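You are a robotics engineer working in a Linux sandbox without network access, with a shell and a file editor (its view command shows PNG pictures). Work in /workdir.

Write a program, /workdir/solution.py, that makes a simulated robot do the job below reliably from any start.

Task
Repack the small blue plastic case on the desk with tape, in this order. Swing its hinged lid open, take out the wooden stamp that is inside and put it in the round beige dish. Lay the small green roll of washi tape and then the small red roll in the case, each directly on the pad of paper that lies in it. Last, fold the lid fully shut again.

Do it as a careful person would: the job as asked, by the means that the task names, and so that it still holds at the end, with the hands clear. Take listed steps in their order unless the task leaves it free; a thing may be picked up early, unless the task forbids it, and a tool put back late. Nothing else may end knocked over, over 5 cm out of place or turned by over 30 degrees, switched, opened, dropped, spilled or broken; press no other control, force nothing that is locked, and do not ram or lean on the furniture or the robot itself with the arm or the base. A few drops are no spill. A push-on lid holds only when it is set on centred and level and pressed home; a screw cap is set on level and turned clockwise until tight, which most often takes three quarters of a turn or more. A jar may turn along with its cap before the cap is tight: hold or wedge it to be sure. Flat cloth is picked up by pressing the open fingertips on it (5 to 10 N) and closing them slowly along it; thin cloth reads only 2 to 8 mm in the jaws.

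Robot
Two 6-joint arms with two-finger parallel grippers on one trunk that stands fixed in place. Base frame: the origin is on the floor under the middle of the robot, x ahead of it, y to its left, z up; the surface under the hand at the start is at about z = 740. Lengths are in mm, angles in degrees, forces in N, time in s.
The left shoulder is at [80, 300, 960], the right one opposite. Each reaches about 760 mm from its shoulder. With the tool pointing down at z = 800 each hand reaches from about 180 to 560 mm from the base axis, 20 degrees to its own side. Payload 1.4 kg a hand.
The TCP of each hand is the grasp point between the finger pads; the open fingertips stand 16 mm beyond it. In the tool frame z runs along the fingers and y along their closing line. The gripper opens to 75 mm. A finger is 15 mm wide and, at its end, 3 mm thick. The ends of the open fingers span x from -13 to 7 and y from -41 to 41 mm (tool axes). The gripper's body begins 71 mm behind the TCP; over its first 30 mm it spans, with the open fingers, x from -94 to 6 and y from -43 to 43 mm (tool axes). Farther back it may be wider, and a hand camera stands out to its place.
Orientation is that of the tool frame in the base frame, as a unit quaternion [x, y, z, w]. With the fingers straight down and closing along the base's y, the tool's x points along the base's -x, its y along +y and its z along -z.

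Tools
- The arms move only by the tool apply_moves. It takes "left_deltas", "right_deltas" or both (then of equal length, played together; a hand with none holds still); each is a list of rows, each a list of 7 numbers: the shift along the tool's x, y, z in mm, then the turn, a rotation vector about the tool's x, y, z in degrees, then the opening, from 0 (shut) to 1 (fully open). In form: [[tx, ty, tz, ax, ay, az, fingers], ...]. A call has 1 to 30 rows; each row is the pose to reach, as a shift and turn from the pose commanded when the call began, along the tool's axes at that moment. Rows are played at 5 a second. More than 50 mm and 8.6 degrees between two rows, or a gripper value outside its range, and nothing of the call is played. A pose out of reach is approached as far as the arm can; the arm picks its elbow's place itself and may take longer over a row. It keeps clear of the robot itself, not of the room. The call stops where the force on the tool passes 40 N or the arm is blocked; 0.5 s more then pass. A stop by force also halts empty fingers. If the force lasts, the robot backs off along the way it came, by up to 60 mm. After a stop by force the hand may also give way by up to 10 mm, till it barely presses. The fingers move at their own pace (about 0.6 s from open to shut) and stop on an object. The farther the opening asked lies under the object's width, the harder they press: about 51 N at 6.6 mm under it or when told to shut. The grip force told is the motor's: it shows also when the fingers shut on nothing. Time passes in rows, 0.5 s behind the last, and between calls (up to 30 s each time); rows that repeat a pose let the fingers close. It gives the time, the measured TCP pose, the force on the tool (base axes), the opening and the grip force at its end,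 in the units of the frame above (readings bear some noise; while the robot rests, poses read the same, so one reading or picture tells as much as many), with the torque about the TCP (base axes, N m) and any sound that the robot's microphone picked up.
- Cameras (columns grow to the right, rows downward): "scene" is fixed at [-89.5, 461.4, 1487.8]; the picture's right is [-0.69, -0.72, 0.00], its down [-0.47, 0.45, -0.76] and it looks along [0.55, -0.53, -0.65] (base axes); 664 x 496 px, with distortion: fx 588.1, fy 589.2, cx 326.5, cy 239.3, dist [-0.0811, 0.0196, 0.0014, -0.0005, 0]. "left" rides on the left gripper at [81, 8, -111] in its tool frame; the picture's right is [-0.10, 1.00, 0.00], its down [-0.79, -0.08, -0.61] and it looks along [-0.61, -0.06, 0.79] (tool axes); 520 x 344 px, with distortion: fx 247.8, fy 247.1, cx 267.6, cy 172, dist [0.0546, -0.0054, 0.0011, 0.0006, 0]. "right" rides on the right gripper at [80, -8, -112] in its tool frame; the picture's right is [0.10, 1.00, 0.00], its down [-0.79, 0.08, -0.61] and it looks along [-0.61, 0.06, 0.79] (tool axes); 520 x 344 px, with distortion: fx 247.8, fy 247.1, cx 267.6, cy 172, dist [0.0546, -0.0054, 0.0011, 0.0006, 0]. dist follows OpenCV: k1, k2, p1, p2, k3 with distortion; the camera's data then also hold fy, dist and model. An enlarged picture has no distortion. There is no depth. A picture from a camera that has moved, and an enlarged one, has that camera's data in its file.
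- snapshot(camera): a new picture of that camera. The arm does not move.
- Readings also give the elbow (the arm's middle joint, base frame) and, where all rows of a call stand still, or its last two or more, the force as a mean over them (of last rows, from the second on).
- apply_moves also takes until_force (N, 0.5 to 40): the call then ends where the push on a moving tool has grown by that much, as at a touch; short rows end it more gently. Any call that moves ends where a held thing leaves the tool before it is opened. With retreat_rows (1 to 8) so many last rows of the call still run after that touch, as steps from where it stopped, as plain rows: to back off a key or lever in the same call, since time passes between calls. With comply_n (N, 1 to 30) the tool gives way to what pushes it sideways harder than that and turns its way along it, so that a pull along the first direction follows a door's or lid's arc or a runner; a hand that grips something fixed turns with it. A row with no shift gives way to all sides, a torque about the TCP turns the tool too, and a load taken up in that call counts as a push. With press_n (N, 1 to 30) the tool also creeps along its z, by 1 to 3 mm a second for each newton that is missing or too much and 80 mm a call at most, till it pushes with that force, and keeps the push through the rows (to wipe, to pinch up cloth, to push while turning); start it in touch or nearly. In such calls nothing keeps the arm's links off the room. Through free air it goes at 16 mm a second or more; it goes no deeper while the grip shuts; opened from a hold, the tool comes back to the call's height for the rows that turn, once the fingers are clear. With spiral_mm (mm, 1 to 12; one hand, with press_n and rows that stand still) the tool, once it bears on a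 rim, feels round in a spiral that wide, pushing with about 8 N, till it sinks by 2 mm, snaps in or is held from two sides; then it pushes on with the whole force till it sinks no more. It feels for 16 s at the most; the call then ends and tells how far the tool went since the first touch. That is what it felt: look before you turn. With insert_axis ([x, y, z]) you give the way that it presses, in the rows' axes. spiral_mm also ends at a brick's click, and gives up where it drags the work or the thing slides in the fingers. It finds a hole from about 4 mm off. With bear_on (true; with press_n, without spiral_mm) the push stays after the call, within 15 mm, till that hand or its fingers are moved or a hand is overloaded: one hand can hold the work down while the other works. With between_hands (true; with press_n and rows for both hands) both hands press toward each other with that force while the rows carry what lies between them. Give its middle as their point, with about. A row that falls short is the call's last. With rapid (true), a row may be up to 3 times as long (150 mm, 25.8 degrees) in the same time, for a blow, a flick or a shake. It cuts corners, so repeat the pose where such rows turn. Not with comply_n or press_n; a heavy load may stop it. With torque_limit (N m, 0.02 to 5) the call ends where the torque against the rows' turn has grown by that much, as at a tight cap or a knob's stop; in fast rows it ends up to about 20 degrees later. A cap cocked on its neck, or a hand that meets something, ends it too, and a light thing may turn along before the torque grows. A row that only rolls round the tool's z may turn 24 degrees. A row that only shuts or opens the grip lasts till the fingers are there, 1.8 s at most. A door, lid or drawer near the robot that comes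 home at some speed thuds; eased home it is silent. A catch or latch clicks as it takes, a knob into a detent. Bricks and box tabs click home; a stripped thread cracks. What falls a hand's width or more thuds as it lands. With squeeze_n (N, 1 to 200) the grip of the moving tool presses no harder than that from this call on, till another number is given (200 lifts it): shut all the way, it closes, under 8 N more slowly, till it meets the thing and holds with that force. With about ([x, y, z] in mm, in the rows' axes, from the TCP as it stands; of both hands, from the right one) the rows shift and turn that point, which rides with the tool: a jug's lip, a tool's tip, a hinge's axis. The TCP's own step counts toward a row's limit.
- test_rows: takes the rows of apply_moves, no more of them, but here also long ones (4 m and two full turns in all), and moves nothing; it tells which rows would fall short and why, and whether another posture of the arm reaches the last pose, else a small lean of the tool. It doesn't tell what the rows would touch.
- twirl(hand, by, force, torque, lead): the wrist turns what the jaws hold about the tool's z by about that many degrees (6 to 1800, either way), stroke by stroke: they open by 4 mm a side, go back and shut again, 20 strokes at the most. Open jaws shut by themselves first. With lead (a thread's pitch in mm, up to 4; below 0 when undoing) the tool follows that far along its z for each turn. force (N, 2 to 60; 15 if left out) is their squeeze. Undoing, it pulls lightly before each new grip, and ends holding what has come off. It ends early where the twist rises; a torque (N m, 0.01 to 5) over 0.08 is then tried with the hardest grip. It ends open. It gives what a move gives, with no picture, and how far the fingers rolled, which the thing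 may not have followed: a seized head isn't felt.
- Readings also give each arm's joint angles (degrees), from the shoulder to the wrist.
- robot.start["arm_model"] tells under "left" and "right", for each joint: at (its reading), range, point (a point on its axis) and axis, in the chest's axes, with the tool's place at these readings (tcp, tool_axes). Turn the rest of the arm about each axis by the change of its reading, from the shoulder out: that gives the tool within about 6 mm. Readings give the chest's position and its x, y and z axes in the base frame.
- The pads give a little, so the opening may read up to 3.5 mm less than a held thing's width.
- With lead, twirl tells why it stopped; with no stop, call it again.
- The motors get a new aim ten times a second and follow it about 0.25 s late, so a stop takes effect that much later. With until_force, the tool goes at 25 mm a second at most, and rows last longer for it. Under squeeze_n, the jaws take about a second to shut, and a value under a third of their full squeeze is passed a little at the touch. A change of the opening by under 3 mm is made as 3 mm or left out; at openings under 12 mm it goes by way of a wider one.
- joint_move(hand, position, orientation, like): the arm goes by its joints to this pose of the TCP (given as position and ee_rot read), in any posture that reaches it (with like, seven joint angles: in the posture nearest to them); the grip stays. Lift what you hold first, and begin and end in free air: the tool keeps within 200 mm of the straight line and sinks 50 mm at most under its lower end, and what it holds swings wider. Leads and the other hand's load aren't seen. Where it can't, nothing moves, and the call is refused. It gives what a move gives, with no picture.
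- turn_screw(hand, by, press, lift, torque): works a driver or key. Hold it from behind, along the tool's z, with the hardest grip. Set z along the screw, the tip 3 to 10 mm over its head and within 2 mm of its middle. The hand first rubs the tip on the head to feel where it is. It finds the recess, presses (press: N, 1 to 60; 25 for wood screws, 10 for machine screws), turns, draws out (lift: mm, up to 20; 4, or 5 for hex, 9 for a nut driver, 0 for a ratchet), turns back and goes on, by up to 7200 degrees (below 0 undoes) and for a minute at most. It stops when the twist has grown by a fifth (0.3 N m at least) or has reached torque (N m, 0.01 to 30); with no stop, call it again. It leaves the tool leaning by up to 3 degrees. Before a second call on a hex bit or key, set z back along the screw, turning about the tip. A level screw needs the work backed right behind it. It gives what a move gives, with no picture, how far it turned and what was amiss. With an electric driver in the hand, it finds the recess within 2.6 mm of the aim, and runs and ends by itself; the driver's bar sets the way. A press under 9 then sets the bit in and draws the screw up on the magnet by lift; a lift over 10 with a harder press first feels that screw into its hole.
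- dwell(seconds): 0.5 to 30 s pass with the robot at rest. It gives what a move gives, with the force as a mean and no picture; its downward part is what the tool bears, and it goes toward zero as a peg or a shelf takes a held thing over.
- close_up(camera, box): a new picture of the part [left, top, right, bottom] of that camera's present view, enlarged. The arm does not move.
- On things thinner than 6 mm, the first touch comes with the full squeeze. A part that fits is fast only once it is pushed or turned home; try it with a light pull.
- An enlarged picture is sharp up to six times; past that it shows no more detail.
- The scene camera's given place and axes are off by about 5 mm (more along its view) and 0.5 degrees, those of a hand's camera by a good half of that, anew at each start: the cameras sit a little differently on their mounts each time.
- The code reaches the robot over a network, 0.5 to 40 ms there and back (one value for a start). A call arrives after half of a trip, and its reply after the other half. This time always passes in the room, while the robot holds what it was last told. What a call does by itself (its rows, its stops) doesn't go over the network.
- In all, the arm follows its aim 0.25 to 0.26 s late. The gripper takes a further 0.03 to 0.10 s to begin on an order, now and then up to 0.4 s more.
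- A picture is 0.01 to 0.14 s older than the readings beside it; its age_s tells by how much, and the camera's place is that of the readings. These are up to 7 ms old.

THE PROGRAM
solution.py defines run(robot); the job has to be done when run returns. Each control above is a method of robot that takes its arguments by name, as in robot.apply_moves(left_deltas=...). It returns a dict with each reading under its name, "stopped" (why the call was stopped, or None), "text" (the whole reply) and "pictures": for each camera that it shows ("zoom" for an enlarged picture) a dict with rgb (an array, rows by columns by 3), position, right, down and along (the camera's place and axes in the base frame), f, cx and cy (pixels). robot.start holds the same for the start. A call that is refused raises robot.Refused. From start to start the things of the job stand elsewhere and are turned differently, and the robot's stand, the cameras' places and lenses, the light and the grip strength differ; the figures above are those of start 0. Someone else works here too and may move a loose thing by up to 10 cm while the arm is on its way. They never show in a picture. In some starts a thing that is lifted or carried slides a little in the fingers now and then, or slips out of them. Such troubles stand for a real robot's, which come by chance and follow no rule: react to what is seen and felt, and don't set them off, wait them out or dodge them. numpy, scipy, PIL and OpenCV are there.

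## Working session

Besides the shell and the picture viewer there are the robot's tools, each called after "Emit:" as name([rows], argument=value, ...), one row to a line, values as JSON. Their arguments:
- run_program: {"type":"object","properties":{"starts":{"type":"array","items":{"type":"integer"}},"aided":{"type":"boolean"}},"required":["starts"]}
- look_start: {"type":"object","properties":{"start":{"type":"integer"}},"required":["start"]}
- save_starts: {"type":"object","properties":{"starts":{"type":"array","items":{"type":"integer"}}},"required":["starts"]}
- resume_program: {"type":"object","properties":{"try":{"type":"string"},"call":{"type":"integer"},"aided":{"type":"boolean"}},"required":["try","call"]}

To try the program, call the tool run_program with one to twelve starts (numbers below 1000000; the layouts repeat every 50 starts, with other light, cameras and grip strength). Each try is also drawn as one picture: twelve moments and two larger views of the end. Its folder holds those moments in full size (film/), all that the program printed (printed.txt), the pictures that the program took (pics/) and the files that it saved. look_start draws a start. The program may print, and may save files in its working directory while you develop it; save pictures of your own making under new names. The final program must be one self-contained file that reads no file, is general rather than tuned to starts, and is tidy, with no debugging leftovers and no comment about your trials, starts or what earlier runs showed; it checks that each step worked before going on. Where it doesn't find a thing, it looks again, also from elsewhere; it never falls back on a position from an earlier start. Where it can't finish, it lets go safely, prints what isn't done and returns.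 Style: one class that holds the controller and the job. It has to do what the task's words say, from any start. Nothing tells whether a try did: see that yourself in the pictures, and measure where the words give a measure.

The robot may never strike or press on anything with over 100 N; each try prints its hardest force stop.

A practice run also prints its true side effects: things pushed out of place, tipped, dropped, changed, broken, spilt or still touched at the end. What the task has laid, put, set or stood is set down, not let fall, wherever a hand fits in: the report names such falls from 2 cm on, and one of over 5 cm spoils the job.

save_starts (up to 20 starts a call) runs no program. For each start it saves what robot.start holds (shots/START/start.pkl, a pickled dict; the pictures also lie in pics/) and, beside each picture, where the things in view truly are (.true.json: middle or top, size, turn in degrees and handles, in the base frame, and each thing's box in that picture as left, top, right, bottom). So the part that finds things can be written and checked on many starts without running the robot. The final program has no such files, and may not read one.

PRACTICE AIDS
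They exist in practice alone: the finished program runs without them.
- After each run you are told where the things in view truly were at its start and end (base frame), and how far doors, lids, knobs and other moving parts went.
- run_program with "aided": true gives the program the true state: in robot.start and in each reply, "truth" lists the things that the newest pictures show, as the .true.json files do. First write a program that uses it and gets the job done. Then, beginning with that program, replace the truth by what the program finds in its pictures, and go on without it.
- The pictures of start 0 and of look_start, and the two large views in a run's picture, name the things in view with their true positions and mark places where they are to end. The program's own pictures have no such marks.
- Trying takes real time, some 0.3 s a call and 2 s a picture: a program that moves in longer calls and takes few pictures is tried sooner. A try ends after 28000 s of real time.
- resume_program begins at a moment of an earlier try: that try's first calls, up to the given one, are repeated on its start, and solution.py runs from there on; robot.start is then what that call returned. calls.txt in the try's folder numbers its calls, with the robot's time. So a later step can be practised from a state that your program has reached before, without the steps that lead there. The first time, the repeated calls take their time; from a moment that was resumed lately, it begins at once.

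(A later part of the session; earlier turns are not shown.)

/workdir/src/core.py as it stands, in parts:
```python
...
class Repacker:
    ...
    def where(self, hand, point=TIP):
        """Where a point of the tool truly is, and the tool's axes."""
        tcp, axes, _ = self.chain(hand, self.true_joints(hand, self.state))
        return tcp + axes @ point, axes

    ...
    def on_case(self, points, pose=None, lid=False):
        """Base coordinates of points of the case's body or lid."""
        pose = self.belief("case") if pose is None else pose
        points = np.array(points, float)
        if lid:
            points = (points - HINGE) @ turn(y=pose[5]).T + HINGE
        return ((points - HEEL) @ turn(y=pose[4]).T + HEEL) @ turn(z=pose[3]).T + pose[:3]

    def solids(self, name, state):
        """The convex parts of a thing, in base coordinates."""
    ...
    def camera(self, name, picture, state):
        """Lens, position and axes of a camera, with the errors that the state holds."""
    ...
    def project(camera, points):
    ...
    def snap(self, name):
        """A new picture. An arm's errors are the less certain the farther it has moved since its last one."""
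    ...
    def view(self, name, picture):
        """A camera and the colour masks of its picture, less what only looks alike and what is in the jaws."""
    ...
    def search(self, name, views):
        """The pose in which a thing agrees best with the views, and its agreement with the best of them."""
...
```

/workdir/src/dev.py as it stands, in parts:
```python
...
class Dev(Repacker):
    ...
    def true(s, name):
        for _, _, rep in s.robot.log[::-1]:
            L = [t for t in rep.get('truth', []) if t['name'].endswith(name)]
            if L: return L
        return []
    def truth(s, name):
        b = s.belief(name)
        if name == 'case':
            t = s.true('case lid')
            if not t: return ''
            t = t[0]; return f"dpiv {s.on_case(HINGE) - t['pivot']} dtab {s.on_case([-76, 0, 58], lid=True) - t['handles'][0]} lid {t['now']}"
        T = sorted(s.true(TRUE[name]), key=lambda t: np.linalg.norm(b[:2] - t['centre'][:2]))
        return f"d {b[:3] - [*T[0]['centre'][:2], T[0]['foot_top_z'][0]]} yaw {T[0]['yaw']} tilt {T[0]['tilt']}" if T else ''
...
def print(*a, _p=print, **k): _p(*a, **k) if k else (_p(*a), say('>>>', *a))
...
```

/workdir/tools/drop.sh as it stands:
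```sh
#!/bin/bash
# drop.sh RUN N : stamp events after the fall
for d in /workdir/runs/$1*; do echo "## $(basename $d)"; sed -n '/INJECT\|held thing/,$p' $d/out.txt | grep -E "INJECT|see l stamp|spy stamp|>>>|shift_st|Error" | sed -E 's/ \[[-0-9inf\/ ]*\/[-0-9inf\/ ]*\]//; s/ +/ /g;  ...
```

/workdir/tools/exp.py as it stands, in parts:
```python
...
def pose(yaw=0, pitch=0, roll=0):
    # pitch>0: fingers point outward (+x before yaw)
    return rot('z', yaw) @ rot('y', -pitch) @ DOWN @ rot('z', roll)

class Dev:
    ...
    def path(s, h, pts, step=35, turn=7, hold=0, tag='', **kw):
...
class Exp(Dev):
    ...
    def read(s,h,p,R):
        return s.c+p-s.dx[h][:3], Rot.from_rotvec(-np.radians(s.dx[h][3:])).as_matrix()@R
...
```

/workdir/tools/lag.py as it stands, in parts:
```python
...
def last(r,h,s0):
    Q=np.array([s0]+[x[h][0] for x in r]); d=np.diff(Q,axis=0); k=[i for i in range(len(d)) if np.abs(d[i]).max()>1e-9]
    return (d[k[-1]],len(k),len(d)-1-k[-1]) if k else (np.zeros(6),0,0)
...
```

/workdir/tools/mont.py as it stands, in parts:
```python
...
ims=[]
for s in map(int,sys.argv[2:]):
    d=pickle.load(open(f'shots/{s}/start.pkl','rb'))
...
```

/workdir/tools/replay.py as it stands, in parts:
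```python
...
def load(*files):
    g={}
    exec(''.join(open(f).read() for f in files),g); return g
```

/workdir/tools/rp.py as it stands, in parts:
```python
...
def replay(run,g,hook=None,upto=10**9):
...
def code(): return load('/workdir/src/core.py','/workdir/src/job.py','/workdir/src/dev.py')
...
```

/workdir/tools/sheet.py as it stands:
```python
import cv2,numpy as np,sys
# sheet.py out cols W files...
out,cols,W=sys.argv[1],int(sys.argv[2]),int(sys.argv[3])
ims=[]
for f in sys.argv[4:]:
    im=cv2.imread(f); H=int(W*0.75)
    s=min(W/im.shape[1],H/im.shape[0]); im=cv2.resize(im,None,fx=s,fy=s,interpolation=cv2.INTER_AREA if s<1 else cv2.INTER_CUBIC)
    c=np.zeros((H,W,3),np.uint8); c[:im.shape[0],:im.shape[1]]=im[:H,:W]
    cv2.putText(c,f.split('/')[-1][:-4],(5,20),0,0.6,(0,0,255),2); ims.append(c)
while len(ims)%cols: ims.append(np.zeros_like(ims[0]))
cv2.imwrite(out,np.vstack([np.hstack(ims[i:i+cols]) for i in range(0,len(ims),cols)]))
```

```bash
cd /workdir; tools/drop.sh 057 22
```

```text
## 057_start80
INJECT [5 86 100]
>>> : the jaws have lost what they held
#97 ok 0.94>0.92 [469 191 740 -98 2] d [-2 14 0] yaw 172 tilt 90
#99 ok 0.95>0.96 [468 193 739 -97 2] d [-3 16 -0] yaw 172 tilt 90
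#101 ok 0.79>0.86 [468 187 739 -5 0] d [-3 10 -0] yaw 172 tilt 90
#103 ok 0.83>0.81 [467 186 739 -5 0] d [-4 9 -0] yaw 172 tilt 90
== shift_stamp left
#116 spy stamp ok 0.81 [456 113 756 -96 2] d [-3 3 0] yaw 178 tilt 90
#119 ok 0.69>0.69 [453 133 756 -0 0] d [-5 23 0] yaw 178 tilt 90
#121 ok 0.62>0.52 [453 132 756 -0 0] d [-5 22 0] yaw 178 tilt 90
#123 FAIL 0.37>0.12 [453 132 756 -0 0] d [-5 22 0] yaw 178 tilt 90
>>> : the stamp is no longer where it was
#131 ok 0.68>0.67 [453 132 756 -0 0] d [-5 22 0] yaw 178 tilt 90
#133 ok 0.56>0.48 [453 131 756 -0 0] d [-5 21 0] yaw 178 tilt 90
#135 FAIL 0.36>0.09 [453 131 756 -0 0] d [-5 21 0] yaw 178 tilt 90
>>> : the stamp is no longer where it was
#143 spy stamp ok 0.47 [468 100 756 234 2] d [9 -9 0] yaw 178 tilt 90
#146 ok 0.68>0.66 [454 131 756 -0 0] d [-4 21 0] yaw 178 tilt 90
#148 ok 0.51>0.44 [454 131 756 -0 0] d [-4 21 0] yaw 178 tilt 90
#150 FAIL 0.37>0.09 [454 131 756 -0 0] d [-4 21 0] yaw 178 tilt 90
>>> : the stamp is no longer where it was
#158 spy stamp ok 0.54 [630 98 740 18 0] d [171 -11 -16] yaw 178 tilt 90
## 057_start81
INJECT [9 83 100]
>>> : the jaws have lost what they held
#98 FAIL 0.43>-0.03 [485 -29 756 2 0] d [69 -178 16] yaw -91 tilt 180
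#100 FAIL 0.00>0.00 [] [485 -29 756 2 0] d [69 -178 16] yaw -91 tilt 180
#103 spy stamp ok 0.64 [685 -1 740 258 2] d [269 -150 0] yaw -91 tilt 180
#105 ok 0.84>0.82 [409 148 740 -1 3] d [-6 -0 0] yaw -91 tilt 180
#107 ok 0.92>0.92 [408 147 740 -0 3] d [-7 -1 0] yaw -91 tilt 180
#109 ok 0.94>0.95 [408 147 740 -0 3] d [-7 -1 0] yaw -91 tilt 180
#111 ok 0.93>0.93 [409 148 740 -1 3] d [-7 -0 0] yaw -91 tilt 180
== shift_stamp left
#126 spy stamp ok 0.65 [439 11 756 -84 3] d [-7 -10 0] yaw -176 tilt 180
#129 ok 0.88>0.83 [438 18 756 -86 3] d [-8 -2 0] yaw -176 tilt 180
#131 ok 0.60>0.41 [304 27 740 0 2] d [-142 6 -16] yaw -176 tilt 180
>>> : the stamp is no longer where it was
#137 FAIL 0.58>-0.28 [302 26 740 0 2] d [-144 5 -16] yaw -176 tilt 180
#139 FAIL 0.00>0.00 [] [302 26 740 0 2] d [-144 5 -16] yaw -176 tilt 180
#142 spy stamp ok 0.54 [647 -5 740 114 1] d [200 -26 -16] yaw -176 tilt 180
#144 FAIL -0.06>-0.19 [] [647 -5 740 114 1] d [200 -26 -16] yaw -176 tilt 180
#146 FAIL 0.60>0.00 [647 -5 740 114 1] d [200 -26 -16] yaw -176 tilt 180
#149 spy stamp ok 0.58 [439 17 756 84 3] d [-7 -3 0] yaw -176 tilt 180
#152 ok 0.88>0.84 [439 18 756 92 3] d [-8 -2 0] yaw -176 tilt 180
#154 ok 0.59>0.42 [303 30 740 0 2] d [-143 9 -16] yaw -176 tilt 180
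## 057_start84
INJECT [1 70 100]
>>> : the jaws have lost what they held
#96 ok 0.93>0.79 [467 113 756 75 2] d [9 -8 0] yaw 174 tilt 90
#99 ok 0.93>0.80 [466 113 756 75 2] d [8 -8 0] yaw 174 tilt 90
>>> : a pose was out of reach
#107 ok 0.91>0.80 [466 113 756 75 2] d [8 -8 0] yaw 174 tilt 90
>>> : a pose was out of reach
#115 ok 0.91>0.79 [466 113 756 75 2] d [8 -8 0] yaw 174 tilt 90
>>> : a pose was out of reach
#123 ok 0.91>0.79 [465 113 756 75 2] d [7 -8 0] yaw 174 tilt 90
>>> : a pose was out of reach
#131 ok 0.93>0.79 [465 113 756 75 2] d [7 -8 0] yaw 174 tilt 90
>>> : a pose was out of reach
#139 ok 0.93>0.79 [465 113 756 75 2] d [7 -8 0] yaw 174 tilt 90
>>> : a pose was out of reach
#147 ok 0.93>0.79 [465 113 756 75 2] d [7 -8 0] yaw 174 tilt 90
>>> : a pose was out of reach
>>> Trying to clear the hands: a pose was out of reach
>>> Trying to clear the hands: a pose was out of reach
>>> Trying to clear the hands: a pose was out of reach
>>> Trying to clear the hands: a pose was out of reach
>>> Trying to clear the hands: a pose was out of reach
## 057_start88
INJECT [-18 89 100]
>>> : the jaws have lost what they held
#98 ok 0.75>0.69 [474 91 739 -8 0] d [-6 1 -0] yaw 170 tilt 0
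#100 ok 0.85>0.67 [475 93 739 -9 0] d [-5 3 -0] yaw 170 tilt 0
#102 ok 0.63>0.63 [478 75 739 -8 3] d [-2 -14 -0] yaw 170 tilt 0
>>> : the stamp is no longer where it was
#108 ok 0.89>0.86 [476 87 740 2 0] d [-4 -2 0] yaw 170 tilt 0
#110 ok 0.46>0.49 [485 66 739 -2 3] d [4 -23 -0] yaw 170 tilt 0
>>> : the stamp is no longer where it was
#116 ok 0.88>0.81 [477 87 740 5 0] d [-3 -2 0] yaw 170 tilt 0
#118 ok 0.49>0.47 [487 67 739 -1 3] d [6 -22 -0] yaw 170 tilt 0
>>> : the stamp is no longer where it was
#124 ok 0.86>0.76 [476 87 740 6 0] d [-4 -2 0] yaw 170 tilt 0
#126 ok 0.48>0.46 [489 66 739 -1 3] d [8 -23 -0] yaw 170 tilt 0
>>> : the stamp is no longer where it was
#132 ok 0.87>0.77 [477 87 740 6 0] d [-3 -2 -0] yaw 170 tilt 0
#134 ok 0.51>0.48 [489 65 739 -1 3] d [8 -24 -0] yaw 170 tilt 0
>>> : the stamp is no longer where it was
#140 ok 0.85>0.75 [477 87 740 7 0] d [-3 -2 0] yaw 170 tilt 0
#142 ok 0.50>0.47 [490 66 739 -1 3] d [9 -23 -0] yaw 170 tilt 0
>>> : the stamp is no longer where it was
#148 ok 0.83>0.78 [474 87 740 -62 2] d [-6 -2 0] yaw 170 tilt 0
```

```bash
cd /workdir; python tools/sheet.py /workdir/view/s.jpg 3 520 runs/057_start80/v097_left_stamp.jpg runs/057_start80/v101_left_stamp.jpg runs/057_start80/v119_left_stamp.jpg runs/057_start80/v123_left_stamp.jpg runs/057_start81/v129_left_stamp.jpg runs/057_start81/v131_left_stamp.jpg runs/057_start88/v108_left_stamp.jpg runs/057_start88/v110_left_stamp.jpg runs/057_start84/v099_left_stamp.jpg; sed -n '/INJECT/,$p' runs/057_start84/out.txt | cut -c1-260 | head -32
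```

```text
INJECT [  1.3  70.4 100. ]
  #85 174.5 l tcp [460.6 133.3 838. ] err [-2.2  1.5 -2.1] defl 3 F [-3.3, 0.7, 1.0] w 35.6 14.8
  #86 175.8 l tcp [461.5 132.7 837.5] err [-1.3  0.9 -2.5] defl 2 F [-3.3, 1.0, 1.0] w 59.6 0.1
  #87 180.5 l tcp [462.  132.6 837.9] err [-0.9  0.8 -2.1] defl 2 F [-1.9, 1.1, 0.3] w 0.0 0.1
  #88 184.3 l tcp [525.2 246.9 833. ] err [-3.5  1.5 -2.7] defl 3 F [-3.6, -0.1, 1.1] w 75.0 0.0
#89 see l dish ok 0.89>0.88 [56/57 56/57 56/57 56/57 58/58 58/58] [543.7 242.2 739.9   0. ] d [13.7 -9.8 -0.1] yaw -7.0 tilt 0
== put left
>>> Trying to put the stamp in the dish: the jaws have lost what they held
== back_off
  #90 185.8 l tcp [522.8 248.4 835.5] err [-3.8  0.6 -4.5] defl 8 F [2.4, -1.0, -3.0] w 75.0 0.0
  #91 186.9 r tcp [ 397.1 -207.2  928.4] err [-1.  -0.8 -0.1] defl 5 F [-0.3, -0.3, -1.3] w 75.0 0.0
== stow left stamp
== sight left dish
  #92 189.2 l tcp [502.3 242.6 835.1] err [-1.4  0.5  0.1] defl 6 F [-2.3, 1.0, 0.6] w 75.0 0.1
#93 see l dish ok 0.92>0.91 [60/61 60/61 60/61 60/61 60/60 60/60] [543.5 241.8 739.9   0. ] d [ 13.5 -10.2  -0.1] yaw -7.0 tilt 0
== pick left stamp
== sight left stamp
  #94 193.4 l tcp [400.1  90.8 889.5] err [-1.1  0.5 -1. ] defl 3 F [-3.7, 1.5, -0.5] w 75.0 0.0
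#95 see l case ok 0.99>1.00 [174/174 174/174 174/174 174/174 174/174 174/174 175/175 175/175 175/175 175/175 101/102 175/175 175/175] [458.4  61.5 740.   -2.1  -0.   90.7] dpiv [  8.4 -10.2   0. ] dtab [  8.2 -10.3   0. ] lid 90.6
#96 see l stamp ok 0.93>0.79 [20/20 17/17] [467.  113.3 756.1  75.5   2. ] d [ 9.  -8.7  0.1] yaw 174.0 tilt 90
  #97 197.2 l tcp [400.1  89.7 888.6] err [-0.9 -0.5 -2. ] defl 1 F [-2.3, 1.6, -1.4] w 75.0 0.1
#98 see l case ok 1.00>0.99 [170/170 170/170 170/170 170/170 170/170 170/170 171/171 171/171 171/171 171/171 101/101 171/171 171/171] [458.3  61.7 740.   -2.1  -0.   90.8] dpiv [  8.3 -10.    0. ] dtab [  8.4 -10.1   0. ] lid 90.6
#99 see l stamp ok 0.93>0.80 [19/19 19/19 19/19 19/19 21/21 20/20] [466.8 113.5 756.1  75.5   2. ] d [ 8.8 -8.5  0.1] yaw 174.0 tilt 90
  #100 204.0 l tcp [418.3  94.3 849.8] err  defl 0 F [-3.8, 3.4, -0.3] w 75.0 0.1 STOP
>>> Trying to put the stamp in the dish: a pose was out of reach
== back_off
  #101 205.1 l tcp [418.4  94.3 849.8] err [ 0.1 -0.   0. ] defl 0 F [-2.9, 4.2, 0.7] w 75.0 0.0
  #102 206.2 r tcp [ 397.1 -207.5  929.7] err [-0.7 -0.3  0.4] defl 5 F [-0.4, 0.5, -1.5] w 75.0 0.1
== stow left stamp
== sight left dish
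  #103 211.3 l tcp [501.2 241.7 832.7] err [-2.4  0.2 -2.3] defl 4 F [0.4, -0.7, 1.3] w 75.0 0.1
#104 see l dish ok 0.93>0.92 [57/57 57/57 57/57 57/57 56/56 56/56] [543.6 241.9 739.9   0. ] d [ 13.6 -10.1  -0.1] yaw -7.0 tilt 0
```

View /workdir/view/s.jpg

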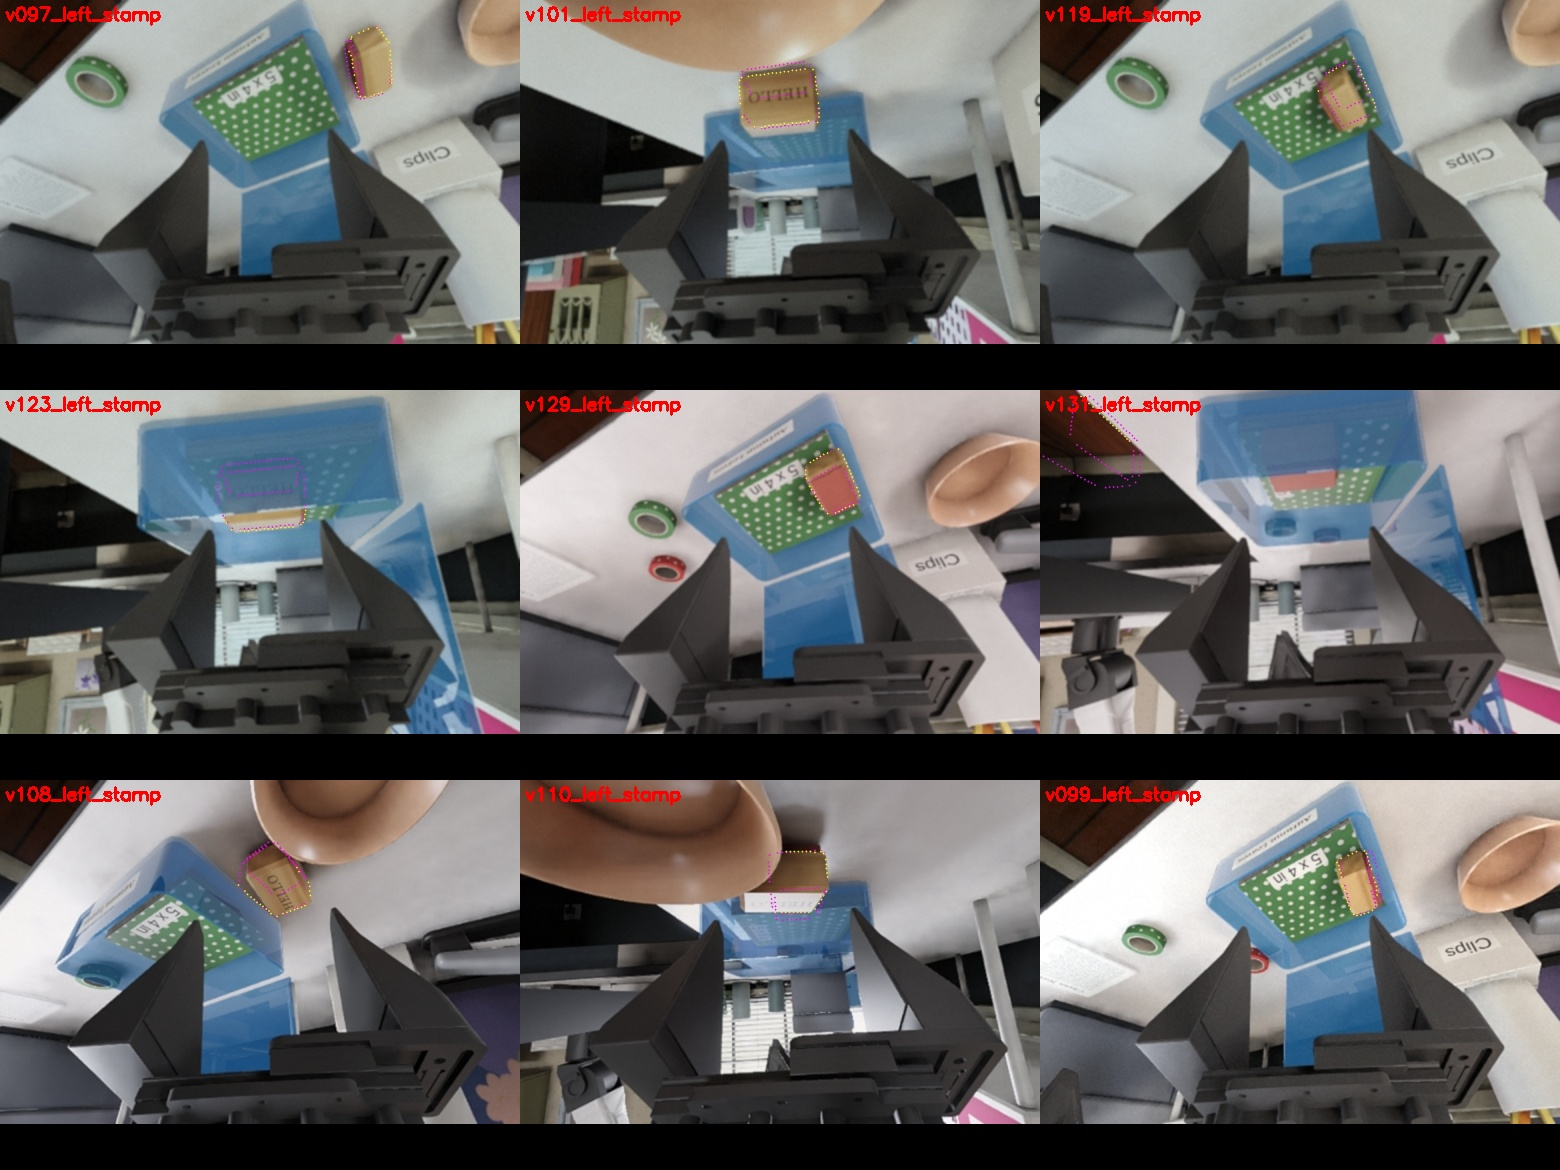

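```bash
cd /workdir; tools/drop.sh 056 10 | head -70; python - <<'E'
import pickle
L=pickle.load(open('runs/057_start84/log.pkl','rb'))
print(L[100][2]['text'][:900])
for i in (94,97,100): print(L[i][2]['left_joint angles'], L[i][2]['left_position'])
print([ (i,l[0]) for i,l in enumerate(L) if 'out of reach' in l[2].get('text','')])
print(L[-1][2]['text'][:700]); print(L[-3][2]['text'][:900])
E
```

```text
## 056_start80
INJECT [5 86 100]
>>> : the jaws have lost what they held
#105 FAIL 0.84>-0.02 [497 111 756 -1 -0] d [-47 -116 16] yaw -48 tilt 90
#107 ok 0.79>0.73 [548 245 740 -15 -0] d [3 18 0] yaw -48 tilt 90
#109 ok 0.65>0.63 [554 241 740 -29 -0] d [9 14 0] yaw -48 tilt 90
>>> : there is no room to reach in
#115 ok 0.73>0.70 [556 239 740 -31 0] d [11 12 0] yaw -48 tilt 90
>>> : there is no room to reach in
#121 ok 0.72>0.71 [557 238 740 -31 0] d [12 11 0] yaw -48 tilt 90
>>> : there is no room to reach in
## 056_start81
INJECT [9 83 100]
>>> : the jaws have lost what they held
#97 FAIL 0.38>-0.04 [488 -30 756 1 0] d [24 -117 16] yaw -174 tilt 0
#99 FAIL 0.47>0.00 [488 -30 756 1 0] d [24 -117 16] yaw -174 tilt 0
#102 spy stamp ok 0.45 [540 121 740 21 0] d [76 34 0] yaw -174 tilt 0
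#104 FAIL 0.38>0.28 [540 121 740 21 0] d [76 34 0] yaw -174 tilt 0
#106 FAIL 0.48>0.37 [540 121 740 21 0] d [76 34 0] yaw -174 tilt 0
#109 spy stamp ok 0.44 [538 123 740 24 0] d [74 36 0] yaw -174 tilt 0
#111 FAIL 0.37>0.18 [538 123 740 24 0] d [74 36 0] yaw -174 tilt 0
#113 FAIL 0.00>0.31 [] [538 123 740 24 0] d [74 36 0] yaw -174 tilt 0
## 056_start82
INJECT [8 74 100]
>>> : the jaws have lost what they held
#96 FAIL 0.45>-0.15 [488 61 755 0 -0] d [23 -50 -0] yaw -177 tilt 90
#98 FAIL 0.61>0.00 [488 61 755 0 -0] d [23 -50 -0] yaw -177 tilt 90
#101 spy stamp ok 0.59 [397 394 740 -72 0] d [-68 282 -16] yaw -177 tilt 90
#103 FAIL 0.55>0.47 [397 394 740 -72 0] d [-68 282 -16] yaw -177 tilt 90
#105 ok 0.89>0.84 [454 103 756 1 90] d [-11 -8 0] yaw -177 tilt 90
#108 ok 0.53>0.49 [457 98 756 2 90] d [-7 -13 0] yaw -177 tilt 90
>>> : there is no room to reach in
#115 ok 0.44>0.40 [458 97 756 2 90] d [-6 -14 0] yaw -177 tilt 90
## 056_start83
INJECT [-5 92 100]
>>> : stopped in row 6 (left hand): the held thing left the tool; the commanded pose is now the measured one
#93 ok 0.69>0.48 [508 63 756 -56 90] d [15 -6 -0] yaw 175 tilt 90
#95 ok 0.72>0.72 [489 332 740 149 -90] d [-4 262 -16] yaw 175 tilt 90
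>>> : the stamp is no longer where it was
#101 FAIL 0.58>0.38 [489 332 740 149 -90] d [-3 262 -16] yaw 175 tilt 90
#103 FAIL 0.61>0.51 [489 332 740 149 -90] d [-3 262 -16] yaw 175 tilt 90
#106 spy stamp ok 0.60 [475 47 756 -84 90] d [-17 -22 0] yaw 175 tilt 90
#109 ok 0.69>0.43 [505 63 756 -56 90] d [12 -6 0] yaw 175 tilt 90
#111 ok 0.75>0.79 [535 93 756 -48 90] d [42 23 0] yaw 175 tilt 90
## 056_start84
INJECT [1 70 100]
>>> : the jaws have lost what they held
#100 ok 0.90>0.81 [466 115 756 14 90] d [9 -9 0] yaw -172 tilt 90
#103 ok 0.92>0.81 [465 115 756 14 90] d [8 -9 0] yaw -172 tilt 90
>>> : there is no room to reach in
#110 ok 0.93>0.81 [465 115 756 14 90] d [8 -9 0] yaw -172 tilt 90
>>> : there is no room to reach in
#117 ok 0.91>0.81 [465 115 756 14 90] d [8 -9 0] yaw -172 tilt 90
>>> : there is no room to reach in
#124 ok 0.91>0.81 [465 115 756 15 90] d [8 -9 0] yaw -172 tilt 90
## 056_start88
INJECT [-18 89 100]
>>> : the jaws have lost what they held
#97 ok 0.73>0.68 [463 97 740 48 -90] d [5 -5 0] yaw 138 tilt 90
#99 ok 0.71>0.65 [463 96 740 48 -90] d [5 -7 0] yaw 138 tilt 90
#101 ok 0.57>0.63 [462 96 740 48 -90] d [4 -6 0] yaw 138 tilt 90
#103 ok 0.82>0.86 [471 74 739 42 -90] d [13 -28 -0] yaw 138 tilt 90
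>>> : the stamp is no longer where it was
#109 ok 0.75>0.67 [469 94 739 47 -90] d [11 -8 -0] yaw 138 tilt 90
#111 ok 0.58>0.50 [468 156 740 79 90] d [10 53 0] yaw 138 tilt 90
>>> : the stamp is no longer where it was
t: 204.0
left_position: [413.6, 109.7, 851.3]
left_ee_rot: [-0.542, 0.757, 0.243, 0.271]
left_force: [-3.8, 3.4, -0.3]
left_moment: [-0.03, -0.06, -0.01]
left_width: 75.0
left_grip_force: 0.1
left_joint angles: [38.4, 48.7, 0.0, 69.5, 83.7, 127.6, 117.2]
left_elbow: [230.9, 164.1, 1134.0]
left hand out of reach, approached as far as the arm can: row 20 (row 20: joint 6 at its end (1 is at the shoulder); short by 2.0 mm and 3.0 degrees)
right_position: [399.9, -192.1, 930.2]
right_ee_rot: [0.0, 0.993, 0.003, 0.121]
right_force: [0.0, -0.4, -0.8]
right_moment: [0.05, 0.01, -0.01]
right_width: 75.0
right_grip_force: 0.0
right_joint angles: [17.3, 16.0, 0.0, 96.8, 53.8, 93.7, 16.9]
right_elbow: [149.0, -272.0, 1214.0]
left joints allow a turn about the tool's z of: [30.0, 0.0]
chest position: [-0.0, -0.1, 960.1]
chest axes: [[1.0, 0.0, 0.0], [0.0, 1.0, 0.0], [0.0, 0.0, 1.0]]
[30.4, 27.9, 0.0, 90.3, 51.5, 91.0, 3.4] [394.4, 104.4, 886.2]
[30.4, 27.9, 0.0, 90.1, 51.7, 91.0, 3.7] [394.5, 103.8, 886.7]
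[38.4, 48.7, 0.0, 69.5, 83.7, 127.6, 117.2] [413.6, 109.7, 851.3]
[(100, 'apply_moves'), (108, 'apply_moves'), (116, 'apply_moves'), (124, 'apply_moves'), (132, 'apply_moves'), (140, 'apply_moves'), (148, 'apply_moves'), (151, 'apply_moves'), (154, 'apply_moves'), (157, 'apply_moves'), (160, 'apply_moves'), (163, 'apply_moves'), (166, 'apply_moves'), (169, 'apply_moves'), (172, 'apply_moves')]
t: 341.9
left_position: [410.7, 116.1, 923.7]
left_ee_rot: [-0.55, 0.762, 0.2, 0.276]
left_force: [2.3, -3.4, 0.1]
left_mean force: [2.17, -2.62, -0.08]
left_moment: [-0.04, 0.0, 0.0]
left_width: 75.0
left_grip_force: 0.0
left_joint angles: [37.7, 38.0, 0.0, 69.6, 87.9, 127.3, 114.6]
left_elbow: [205.1, 187.9, 1168.1]
right_position: [403.8, -199.2, 940.8]
right_ee_rot: [0.002, 0.991, 0.001, 0.131]
right_force: [1.1, 1.5, -1.1]
right_mean force: [1.21, 0.96, -1.33]
right_moment: [0.02, -0.05, -0.01]
right_width: 75.0
right_grip_force: 0.1
right_joint angles: [16.3, 15.1, 0.0, 95.6, 54.9, 94.1, 16.1]
right_elbow: [145.2, -274.8, 1214.9]
right joints allow a turn about the tool's z of: [100.0,
t: 339.7
left_position: [410.8, 116.1, 923.4]
left_ee_rot: [-0.55, 0.762, 0.2, 0.276]
left_force: [6.6, -6.4, 0.9]
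left_moment: [-0.01, 0.09, 0.07]
left_width: 75.0
left_grip_force: 0.1
left_joint angles: [37.7, 38.1, 0.0, 69.6, 87.9, 127.3, 114.6]
left_elbow: [205.1, 187.9, 1168.1]
left hand out of reach, approached as far as the arm can: row 2 (row 2: joint 4 at its end (1 is at the shoulder); short by 7.0 mm and 0.0 degrees)
right_position: [403.6, -198.9, 940.7]
right_ee_rot: [0.002, 0.992, 0.001, 0.13]
right_force: [1.6, 1.3, -0.9]
right_moment: [0.04, 0.0, -0.06]
right_width: 75.0
right_grip_force: 0.0
right_joint angles: [16.3, 15.1, 0.0, 95.6, 54.9, 94.1, 16.1]
right_elbow: [145.2, -274.8, 1214.9]
left joints allow a turn about the tool's z of: [10.0, 0.0]
chest position: [-0.0, -0.1, 960.1]
chest axes: [[1.0, 0.0, 0.0], [0.0, 1.0, 0.0], [0.0, 0.0, 1.0]]
```

```bash
cd /workdir; sed -n 268,286p src/core.py; cat tools/rp.py; cat tools/offplan.py; tail -12 runs/057_start84/out.txt | cut -c1-200
```

```text
        paths = {hand: path if isinstance(path, list) else [path] for hand, path in paths.items()}
        angles = {hand: self.true_joints(hand, self.state) if self.goal[hand] is None else self.goal[hand]
                  for hand in paths}
        rows = []
        for aims in zip(*paths.values()):
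            legs, count = {}, 1
            for hand, aim in zip(paths, aims):
                tcp, axes, _ = self.chain(hand, angles[hand])
                begin, twist = tcp + axes @ aim.point, turn_between(axes, aim.axes)
                load = np.r_[aim.force, np.cross(aim.axes @ aim.point / 1000, aim.force)]
                legs[hand] = aim, begin, axes, twist, self.load[hand], load
                effort = 6 * np.linalg.norm(load[:3] - self.load[hand][:3])
                count = max(count, int(np.ceil((np.linalg.norm(aim.at - begin) + effort) / step)),
                            int(np.ceil(np.linalg.norm(twist) / 6)))
            for part in np.arange(1, count + 1) / count:
                row = {}
                for hand, (aim, begin, axes, twist, old, new) in legs.items():
                    spin = turn(*twist * part) @ axes
                    reached = self.solve(hand, begin + (aim.at - begin) * part - spin @ aim.point, spin, angles[hand])
# rp.py run [dir] : replay a run's vision events through the present code; overlays in /tmp/rp/run
import sys,os,shutil,glob; sys.path.insert(0,'/workdir/tools')
from replay import *
def replay(run,g,hook=None,upto=10**9):
    run=os.path.basename(glob.glob(f'/workdir/runs/{run}*')[0]); out='/tmp/rp/'+run
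    shutil.rmtree(out,ignore_errors=True); os.makedirs(out); os.chdir(out)
    r=Replay(run); d=g['Dev'](r)
    for name,a,k,n,(j,s,w) in pickle.load(open(f'/workdir/runs/{run}/events.pkl','rb')):
        if n>=upto: break
        r.i=d.robot.n=n; d.robot.log=r.log[:n+1]; d.joints,d.sent,d.width=j,s,w
        d.now=[x[2] for x in r.log[:n+1] if x[0]!='snapshot' and 'left_width' in x[2]][-1]
        if hook is None or not hook(d,name,a,n): getattr(d,name)(*a,**k)
    return d
def code(): return load('/workdir/src/core.py','/workdir/src/job.py','/workdir/src/dev.py')
if __name__=='__main__':
    g=code()
    for run in sys.argv[1:]:
        replay(run,g); print(run); print(open('out.txt').read())
import sys,pickle; sys.path.insert(0,'/workdir/tools')
from replay import load
import numpy as np
np.set_printoptions(precision=0,suppress=True,linewidth=200)
g=load('/workdir/src/core.py','/workdir/src/job.py')
class R:
    class Refused(Exception): pass
    def __init__(s,i): s.start=pickle.load(open(f'/workdir/shots/{i}/start.pkl','rb'))
def make(i,c):
    d=g['Repacker'](R(i)); d.assume('case',[c[0]-10,c[1],740,0,0,92],[1]*6); d.anchor=np.array([*c,740,0,0,0.]); return d
def desc(d,h,f):
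    try: a=f()
    except RuntimeError as e: return 'NONE'
    z=a.axes[:,2]; return f"h{np.degrees(np.arctan2(z[1],z[0])):4.0f} p{np.degrees(np.arccos(-z[2])):2.0f} r{d.room(a,d.posture(h,a)[0][5]):3.0f} m{d.posture(h,a)[1]:3.0f}"
if __name__=='__main__':
  for i,c,dish,rolls in pickle.load(open('/workdir/tools/layouts.pkl','rb')):
    d=make(i,c)
    out=[]
    d.assume('dish',[c[0]+dish[0][0],c[1]+dish[0][1],740,0],[1]*4)
    d.assume('stamp',[c[0]-10+41,c[1],756,0,0],[1]*5)
    out.append(desc(d,'left',lambda:d.grasp('left','stamp')))
    a=d.grasp('left','stamp'); d.held=g['Held'](0,0,a.axes.T@(d.belief('stamp')[:3]-a.at),0,a,42,9)
    out.append(desc(d,'left',lambda:d.berth('left','stamp')))
    for r,n in zip(rolls,('green','red')):
        d.assume(n,[c[0]+r[0],c[1]+r[1],740,0],[1]*4)
        out.append(desc(d,'right',lambda:d.grasp('right',n)))
        d.held=g['Held'](0,0,g['facing'](0,42).T@[5,0,-18.],0,a,42,9)
        out.append(desc(d,'right',lambda:d.berth('right',n)))
    print(i,c,' | '.join(out))
  #169 336.4 l tcp [414.9  99.3 918.4] err  defl 0 F [3.7, -4.5, 0.6] w 75.0 0.1 STOP
>>> Trying to clear the hands: a pose was out of reach
== back_off
  #170 337.5 l tcp [414.9  99.4 918.3] err [ 0.   0.1 -0.1] defl 0 F [3.0, -3.4, -0.1] w 75.0 0.0
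  #171 338.6 r tcp [ 400.8 -213.5  939.3] err [-0.  -0.1  0. ] defl 6 F [0.8, 0.3, -1.5] w 75.0 0.0
== withdraw
  #172 339.7 l tcp [414.7 101.1 924. ] err  defl 0 F [6.6, -6.4, 0.9] w 75.0 0.1 STOP
>>> Trying to clear the hands: a pose was out of reach
== back_off
  #173 340.8 l tcp [414.5 100.9 924.2] err [-0.1 -0.1  0.2] defl 0 F [2.3, -3.3, 0.4] w 75.0 0.0
  #174 341.9 r tcp [ 401.  -213.8  939.5] err [-0.  0. -0.] defl 6 F [1.1, 1.5, -1.1] w 75.0 0.1
>>> Not done: put the stamp in the dish; lay the green roll in the case; lay the red roll in the case; shut the lid; clear the hands
```

```bash
cd /workdir; python - <<'E'
import pickle
for r in ['057_start80','057_start84','056_start83']:
    L=pickle.load(open(f'runs/{r}/log.pkl','rb'))
    for l in L[::-1]:
        t=[t for t in l[2].get('truth',[]) if t['name'].endswith('stamp')]
        if t: print(t[0]); break
E
cat tools/replay.py; grep -l "held thing left\|lost what" runs/*/out.txt | tr '\n' ' '
```

```text
{'name': 'rubber stamp', 'centre': [459.0, 110.0, 774.0], 'size': [50.0, 36.0, 30.0], 'yaw': 178.0, 'tilt': 90, 'foot_top_z': [756.0, 792.0]}
{'name': 'rubber stamp', 'centre': [458.0, 122.0, 774.0], 'size': [50.0, 36.0, 30.0], 'yaw': 174.0, 'tilt': 90, 'foot_top_z': [756.0, 792.0]}
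{'name': 'rubber stamp', 'centre': [496.0, 74.0, 781.0], 'size': [50.0, 36.0, 30.0], 'yaw': 179.0, 'tilt': 90, 'foot_top_z': [756.0, 806.0]}
import pickle,sys,os
class Replay:
    class Refused(Exception): pass
    def __init__(s,run):
        s.log=pickle.load(open(f'/workdir/runs/{run}/log.pkl','rb')); s.start=s.log[0][2]; s.i=0
    def __getattr__(s,name):
        def f(**kw):
            s.i+=1
            if s.i>=len(s.log): raise StopIteration
            assert s.log[s.i][0]==name,(s.i,name,s.log[s.i][0])
            return s.log[s.i][2]
        return f
def load(*files):
    g={}
    exec(''.join(open(f).read() for f in files),g); return g
runs/014_start3/out.txt runs/019_start19/out.txt runs/020_start69/out.txt runs/030_start1/out.txt runs/031_start1/out.txt runs/032_start1/out.txt runs/033_start1/out.txt runs/037_start7/out.txt runs/040_start18/out.txt runs/042_start3/out.txt runs/042_start8/out.txt runs/044_start26/out.txt runs/045_start53/out.txt runs/049_start74/out.txt runs/049_start75/out.txt runs/050_start107/out.txt runs/050_start121/out.txt runs/056_start80/out.txt runs/056_start81/out.txt runs/056_start82/out.txt runs/056_start83/out.txt runs/056_start84/out.txt runs/056_start88/out.txt runs/057_start80/out.txt runs/057_start81/out.txt runs/057_start84/out.txt runs/057_start88/out.txt 
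```

```bash
cd /workdir; cat > tools/stampset.py <<'E'
# collect the views of dropped stamps
import sys,glob,os,pickle,copy; sys.path.insert(0,'/workdir/tools')
from rp import *
g=code(); S=[]
for run in sys.argv[1:]:
    txt=open(glob.glob(f'/workdir/runs/{run}*')[0]+'/out.txt').read()
    import re
    m=re.search(r'#(\d+) [^\n]*\n>>> Trying to put the stamp',txt) or re.search(r'#(\d+)[^\n]*\n== put left\n>>> Trying to put the stamp',txt)
    n0=int(m.group(1)); last={}
    def hook(d,name,a,n):
        if n<n0: return False
        d.handled.add('stamp')
        if name=='see' and a[1]=='stamp':
            p=d.snap(a[0]); t=d.true('rubber stamp'); at,ax=d.where(a[0],g['TCP'])
            key=(tuple((at/25).round()),tuple(t[0]['centre']))
            if t and key not in last:
                last[key]=1
                S.append(dict(run=run,n=n+1,p=p,state=d.state.copy(),joints=copy.deepcopy(d.joints),sent=copy.deepcopy(d.sent),mount=d.mount,start=d.robot.start,t=t[0],known=set(d.known),pitch=g['np'].degrees(g['np'].arccos(-ax[2,2])),
                  off=d.on_case(g['HINGE'])-d.true('case lid')[0]['pivot']))
            return True
        return name=='spy'
    try: replay(run,g,hook,upto=n0+70)
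    except Exception as e: print(run,repr(e))
    print(run,n0,len(S))
pickle.dump(S,open('/workdir/tools/stampset.pkl','wb'))
E
time python tools/stampset.py 056_start80 056_start81 056_start82 056_start83 056_start84 056_start88 057_start80 057_start81 057_start84 057_start88 049_start74
```

```text
056_start80 109 2
056_start81 141 3
056_start82 108 15
056_start83 86 21
056_start84 103 22
056_start88 103 29
057_start80 123 34
057_start81 131 42
057_start84 100 43
057_start88 102 46
049_start74 ValueError('shape mismatch: value array of shape (4,) could not be broadcast to indexing result of shape (5,)')
049_start74 89 46
real	8m41.392s
user	8m37.001s
sys	0m5.556s
```

```bash
cd /workdir; python - <<'E'
s=open('tools/stampset.py').read()
a=s.index("    m=re.search"); b=s.index("    def hook")
s=s[:a]+"    n0=int(re.findall(r'#(\\d+) ',txt[:txt.index('>>> Trying to put the stamp')])[-1]); last={}\n"+s[b:]
s=s.replace("sys.argv[1:]","sys.argv[2:]").replace("open('/workdir/tools/stampset.pkl','wb')","open('/workdir/tools/stampset%s.pkl'%sys.argv[1],'wb')")
open('tools/stampset.py','w').write(s)
E
export OMP_NUM_THREADS=1 OPENBLAS_NUM_THREADS=1
python tools/stampset.py a 056_start80 056_start81 056_start82 056_start83 056_start84 > /tmp/a.txt 2>&1 &
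python tools/stampset.py b 056_start88 057_start80 057_start81 057_start84 057_start88 > /tmp/b.txt 2>&1; wait; cat /tmp/a.txt /tmp/b.txt
```

```text
056_start80 98 4
056_start81 90 16
056_start82 89 26
056_start83 86 32
056_start84 93 33
056_start88 90 7
057_start80 90 16
057_start81 91 29
057_start84 89 31
057_start88 91 37
```

```bash
cd /workdir; cat > tools/stampeval.py <<'E'
import sys,pickle,time; sys.path.insert(0,'/workdir/tools')
from replay import load
import numpy as np, cv2
np.set_printoptions(precision=0,suppress=True,linewidth=200)
g=load('/workdir/src/core.py','/workdir/src/job.py')
S=sum((pickle.load(open(f'/workdir/tools/stampset{k}.pkl','rb')) for k in 'ab'),[])
class R:
    class Refused(Exception): pass
def make(s):
    r=R(); r.start=s['start']; d=g['Repacker'](r); d.state=s['state'].copy(); d.joints,d.sent=s['joints'],s['sent']; d.known=set(s['known'])|{'dish'}; d.known.discard('stamp'); d.handled={'stamp'}; return d
if __name__=='__main__':
  good=n=0
  for i,s in enumerate(S):
    if s['pitch']>28: continue
    d=make(s); t=s['t']; c=np.array(t['centre'])+s['off']*[1,1,0]
    cam=d.camera('left',s['p'],d.state); px=d.project(cam,c[None])[0]
    if not(0<px[0]<520 and 0<px[1]<200) or np.linalg.norm(cam[1]-c)>330: continue
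    t0=time.time(); pose,sc=d.search('stamp',[d.view('left',s['p'])])
    if pose is None: print(i,s['run'],s['n'],'none'); continue
    h=round(t['foot_top_z'][1]-t['foot_top_z'][0]); lie=(0 if t['tilt']<45 else 3) if h<33 else 2 if h<43 else 1
    ok=lie==round(pose[4]) and np.linalg.norm(pose[:2]-c[:2])<10; good+=ok; n+=1
    print(i,s['run'][:3],s['run'][-2:],s['n'],f"p{s['pitch']:.0f} {sc:.2f}",pose[:2]-c[:2],pose[2:],'true',lie,t['yaw'],t['foot_top_z'][0],'' if ok else 'WRONG',f'{time.time()-t0:.1f}s')
    d.state[d.slots['stamp']]=pose; im=s['p']['rgb'][:,:,::-1].copy(); im=cv2.resize(im,None,fx=2,fy=2)
    for so,col in zip(d.solids('stamp',d.state),((255,0,255),(0,255,255))):
        cv2.polylines(im,[cv2.convexHull((d.project(cam,so)*2+1).astype(np.int32))],True,col,1)
    x,y=(px*2).astype(int); im=cv2.copyMakeBorder(im,130,130,130,130,0)[y:y+260,x:x+260]; cv2.imwrite(f'/tmp/st_{i:02d}.jpg',im)
  print(good,n)
E
rm -f /tmp/st_*; python tools/stampeval.py; python tools/sheet.py /workdir/view/s.jpg 7 220 /tmp/st_*.jpg
```

```text
1 056 80 107 p20 0.93 [-7.  7.] [740. -45.   1.] true 1 -48.0 740.0  0.6s
2 056 80 109 p20 0.90 [-3.  4.] [740. -36.   1.] true 1 -48.0 740.0  0.5s
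3 056 80 127 p20 0.87 [ 14. -10.] [740. -42.   0.] true 1 -48.0 740.0 WRONG 0.5s
4 056 81 97 p14 0.95 [ 1. -1.] [740.   6.   0.] true 0 -174.0 740.0  1.1s
6 056 81 104 p20 0.92 [2. 5.] [740.   6.   0.] true 0 -174.0 740.0  0.7s
8 056 81 111 p20 0.92 [1. 3.] [740.   3.   0.] true 0 -174.0 740.0  0.7s
9 056 81 113 p20 0.83 [1. 1.] [740.   6.   0.] true 0 -174.0 740.0  0.6s
11 056 81 125 p20 0.95 [-1.  2.] [740.   3.   0.] true 0 -174.0 740.0  0.6s
13 056 81 132 p20 0.97 [0. 2.] [740.   6.   0.] true 0 -174.0 740.0  0.6s
14 056 81 134 p0 0.95 [-1.  0.] [740.   6.   0.] true 0 -174.0 740.0  1.0s
15 056 81 147 p19 0.96 [4. 0.] [740.   3.   0.] true 0 -174.0 740.0  0.6s
16 056 82 96 p14 0.55 [-7. 12.] [756. 114.   1.] true 2 -177.0 756.0 WRONG 1.1s
20 056 82 108 p14 0.59 [-8. 11.] [756. 111.   1.] true 2 -177.0 756.0 WRONG 1.0s
21 056 82 115 p14 0.57 [-8. 12.] [756. 114.   1.] true 2 -177.0 756.0 WRONG 1.0s
22 056 82 122 p14 0.55 [-9. 12.] [756. 114.   1.] true 2 -177.0 756.0 WRONG 0.9s
23 056 82 129 p14 0.56 [-8. 12.] [756. 114.   1.] true 2 -177.0 756.0 WRONG 0.9s
24 056 82 150 p20 0.85 [6. 8.] [756.  96.   2.] true 2 -177.0 756.0  0.5s
26 056 83 93 p14 0.81 [1. 0.] [756.  -6.   1.] true 1 175.0 756.0  0.8s
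32 056 84 100 p14 0.90 [-1.  2.] [756.  96.   2.] true 2 -172.0 756.0  0.4s
33 056 88 97 p14 0.76 [-0. -2.] [740. -48.   1.] true 1 138.0 740.0  0.7s
34 056 88 99 p19 0.71 [  9. -11.] [740.  15.   0.] true 1 138.0 740.0 WRONG 0.5s
37 056 88 109 p20 0.76 [ 14. -10.] [740.  27.   0.] true 1 138.0 740.0 WRONG 0.6s
38 056 88 117 p20 0.70 [ 14. -14.] [740.  36.   0.] true 1 138.0 740.0 WRONG 0.5s
40 057 80 97 p14 0.94 [-5. -3.] [740. -96.   2.] true 2 172.0 740.0  0.9s
41 057 80 99 p19 0.96 [-4.  0.] [740. -96.   2.] true 2 172.0 740.0  0.5s
44 057 80 119 p14 0.69 [-4.  5.] [756.   0.   0.] true 2 178.0 756.0 WRONG 0.9s
47 057 80 131 p14 0.67 [-5.  4.] [756.   0.   0.] true 2 178.0 756.0 WRONG 0.8s
48 057 80 160 p20 0.69 [-9. -0.] [756. 276.   1.] true 2 178.0 756.0 WRONG 0.7s
51 057 81 105 p20 0.84 [3. 0.] [740.   0.   3.] true 3 -91.0 740.0  0.8s
52 057 81 107 p20 0.92 [1. 0.] [740.  -3.   3.] true 3 -91.0 740.0  0.9s
55 057 81 129 p14 0.87 [ 1. -0.] [756.  90.   3.] true 3 -176.0 756.0  0.8s
57 057 81 137 p20 0.59 [  4. -11.] [756.  78.   3.] true 3 -176.0 756.0 WRONG 0.5s
59 057_start81 144 none
61 057 81 152 p14 0.88 [ 1. -1.] [756.  93.   3.] true 3 -176.0 756.0  0.8s
62 057 84 96 p14 0.93 [-0.  0.] [756.  81.   2.] true 2 174.0 756.0  0.4s
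63 057 84 107 p13 0.92 [1. 0.] [756.  81.   2.] true 2 174.0 756.0  0.4s
64 057 88 98 p14 0.75 [1. 0.] [740. -15.   0.] true 0 170.0 740.0  0.9s
65 057 88 100 p20 0.86 [ 0. -4.] [740.   9.   0.] true 0 170.0 740.0  0.5s
67 057 88 108 p20 0.89 [ 2. -7.] [740.   6.   0.] true 0 170.0 740.0  0.6s
69 057 88 116 p20 0.88 [ 3. -7.] [740.  15.   0.] true 0 170.0 740.0  0.5s
26 39
```

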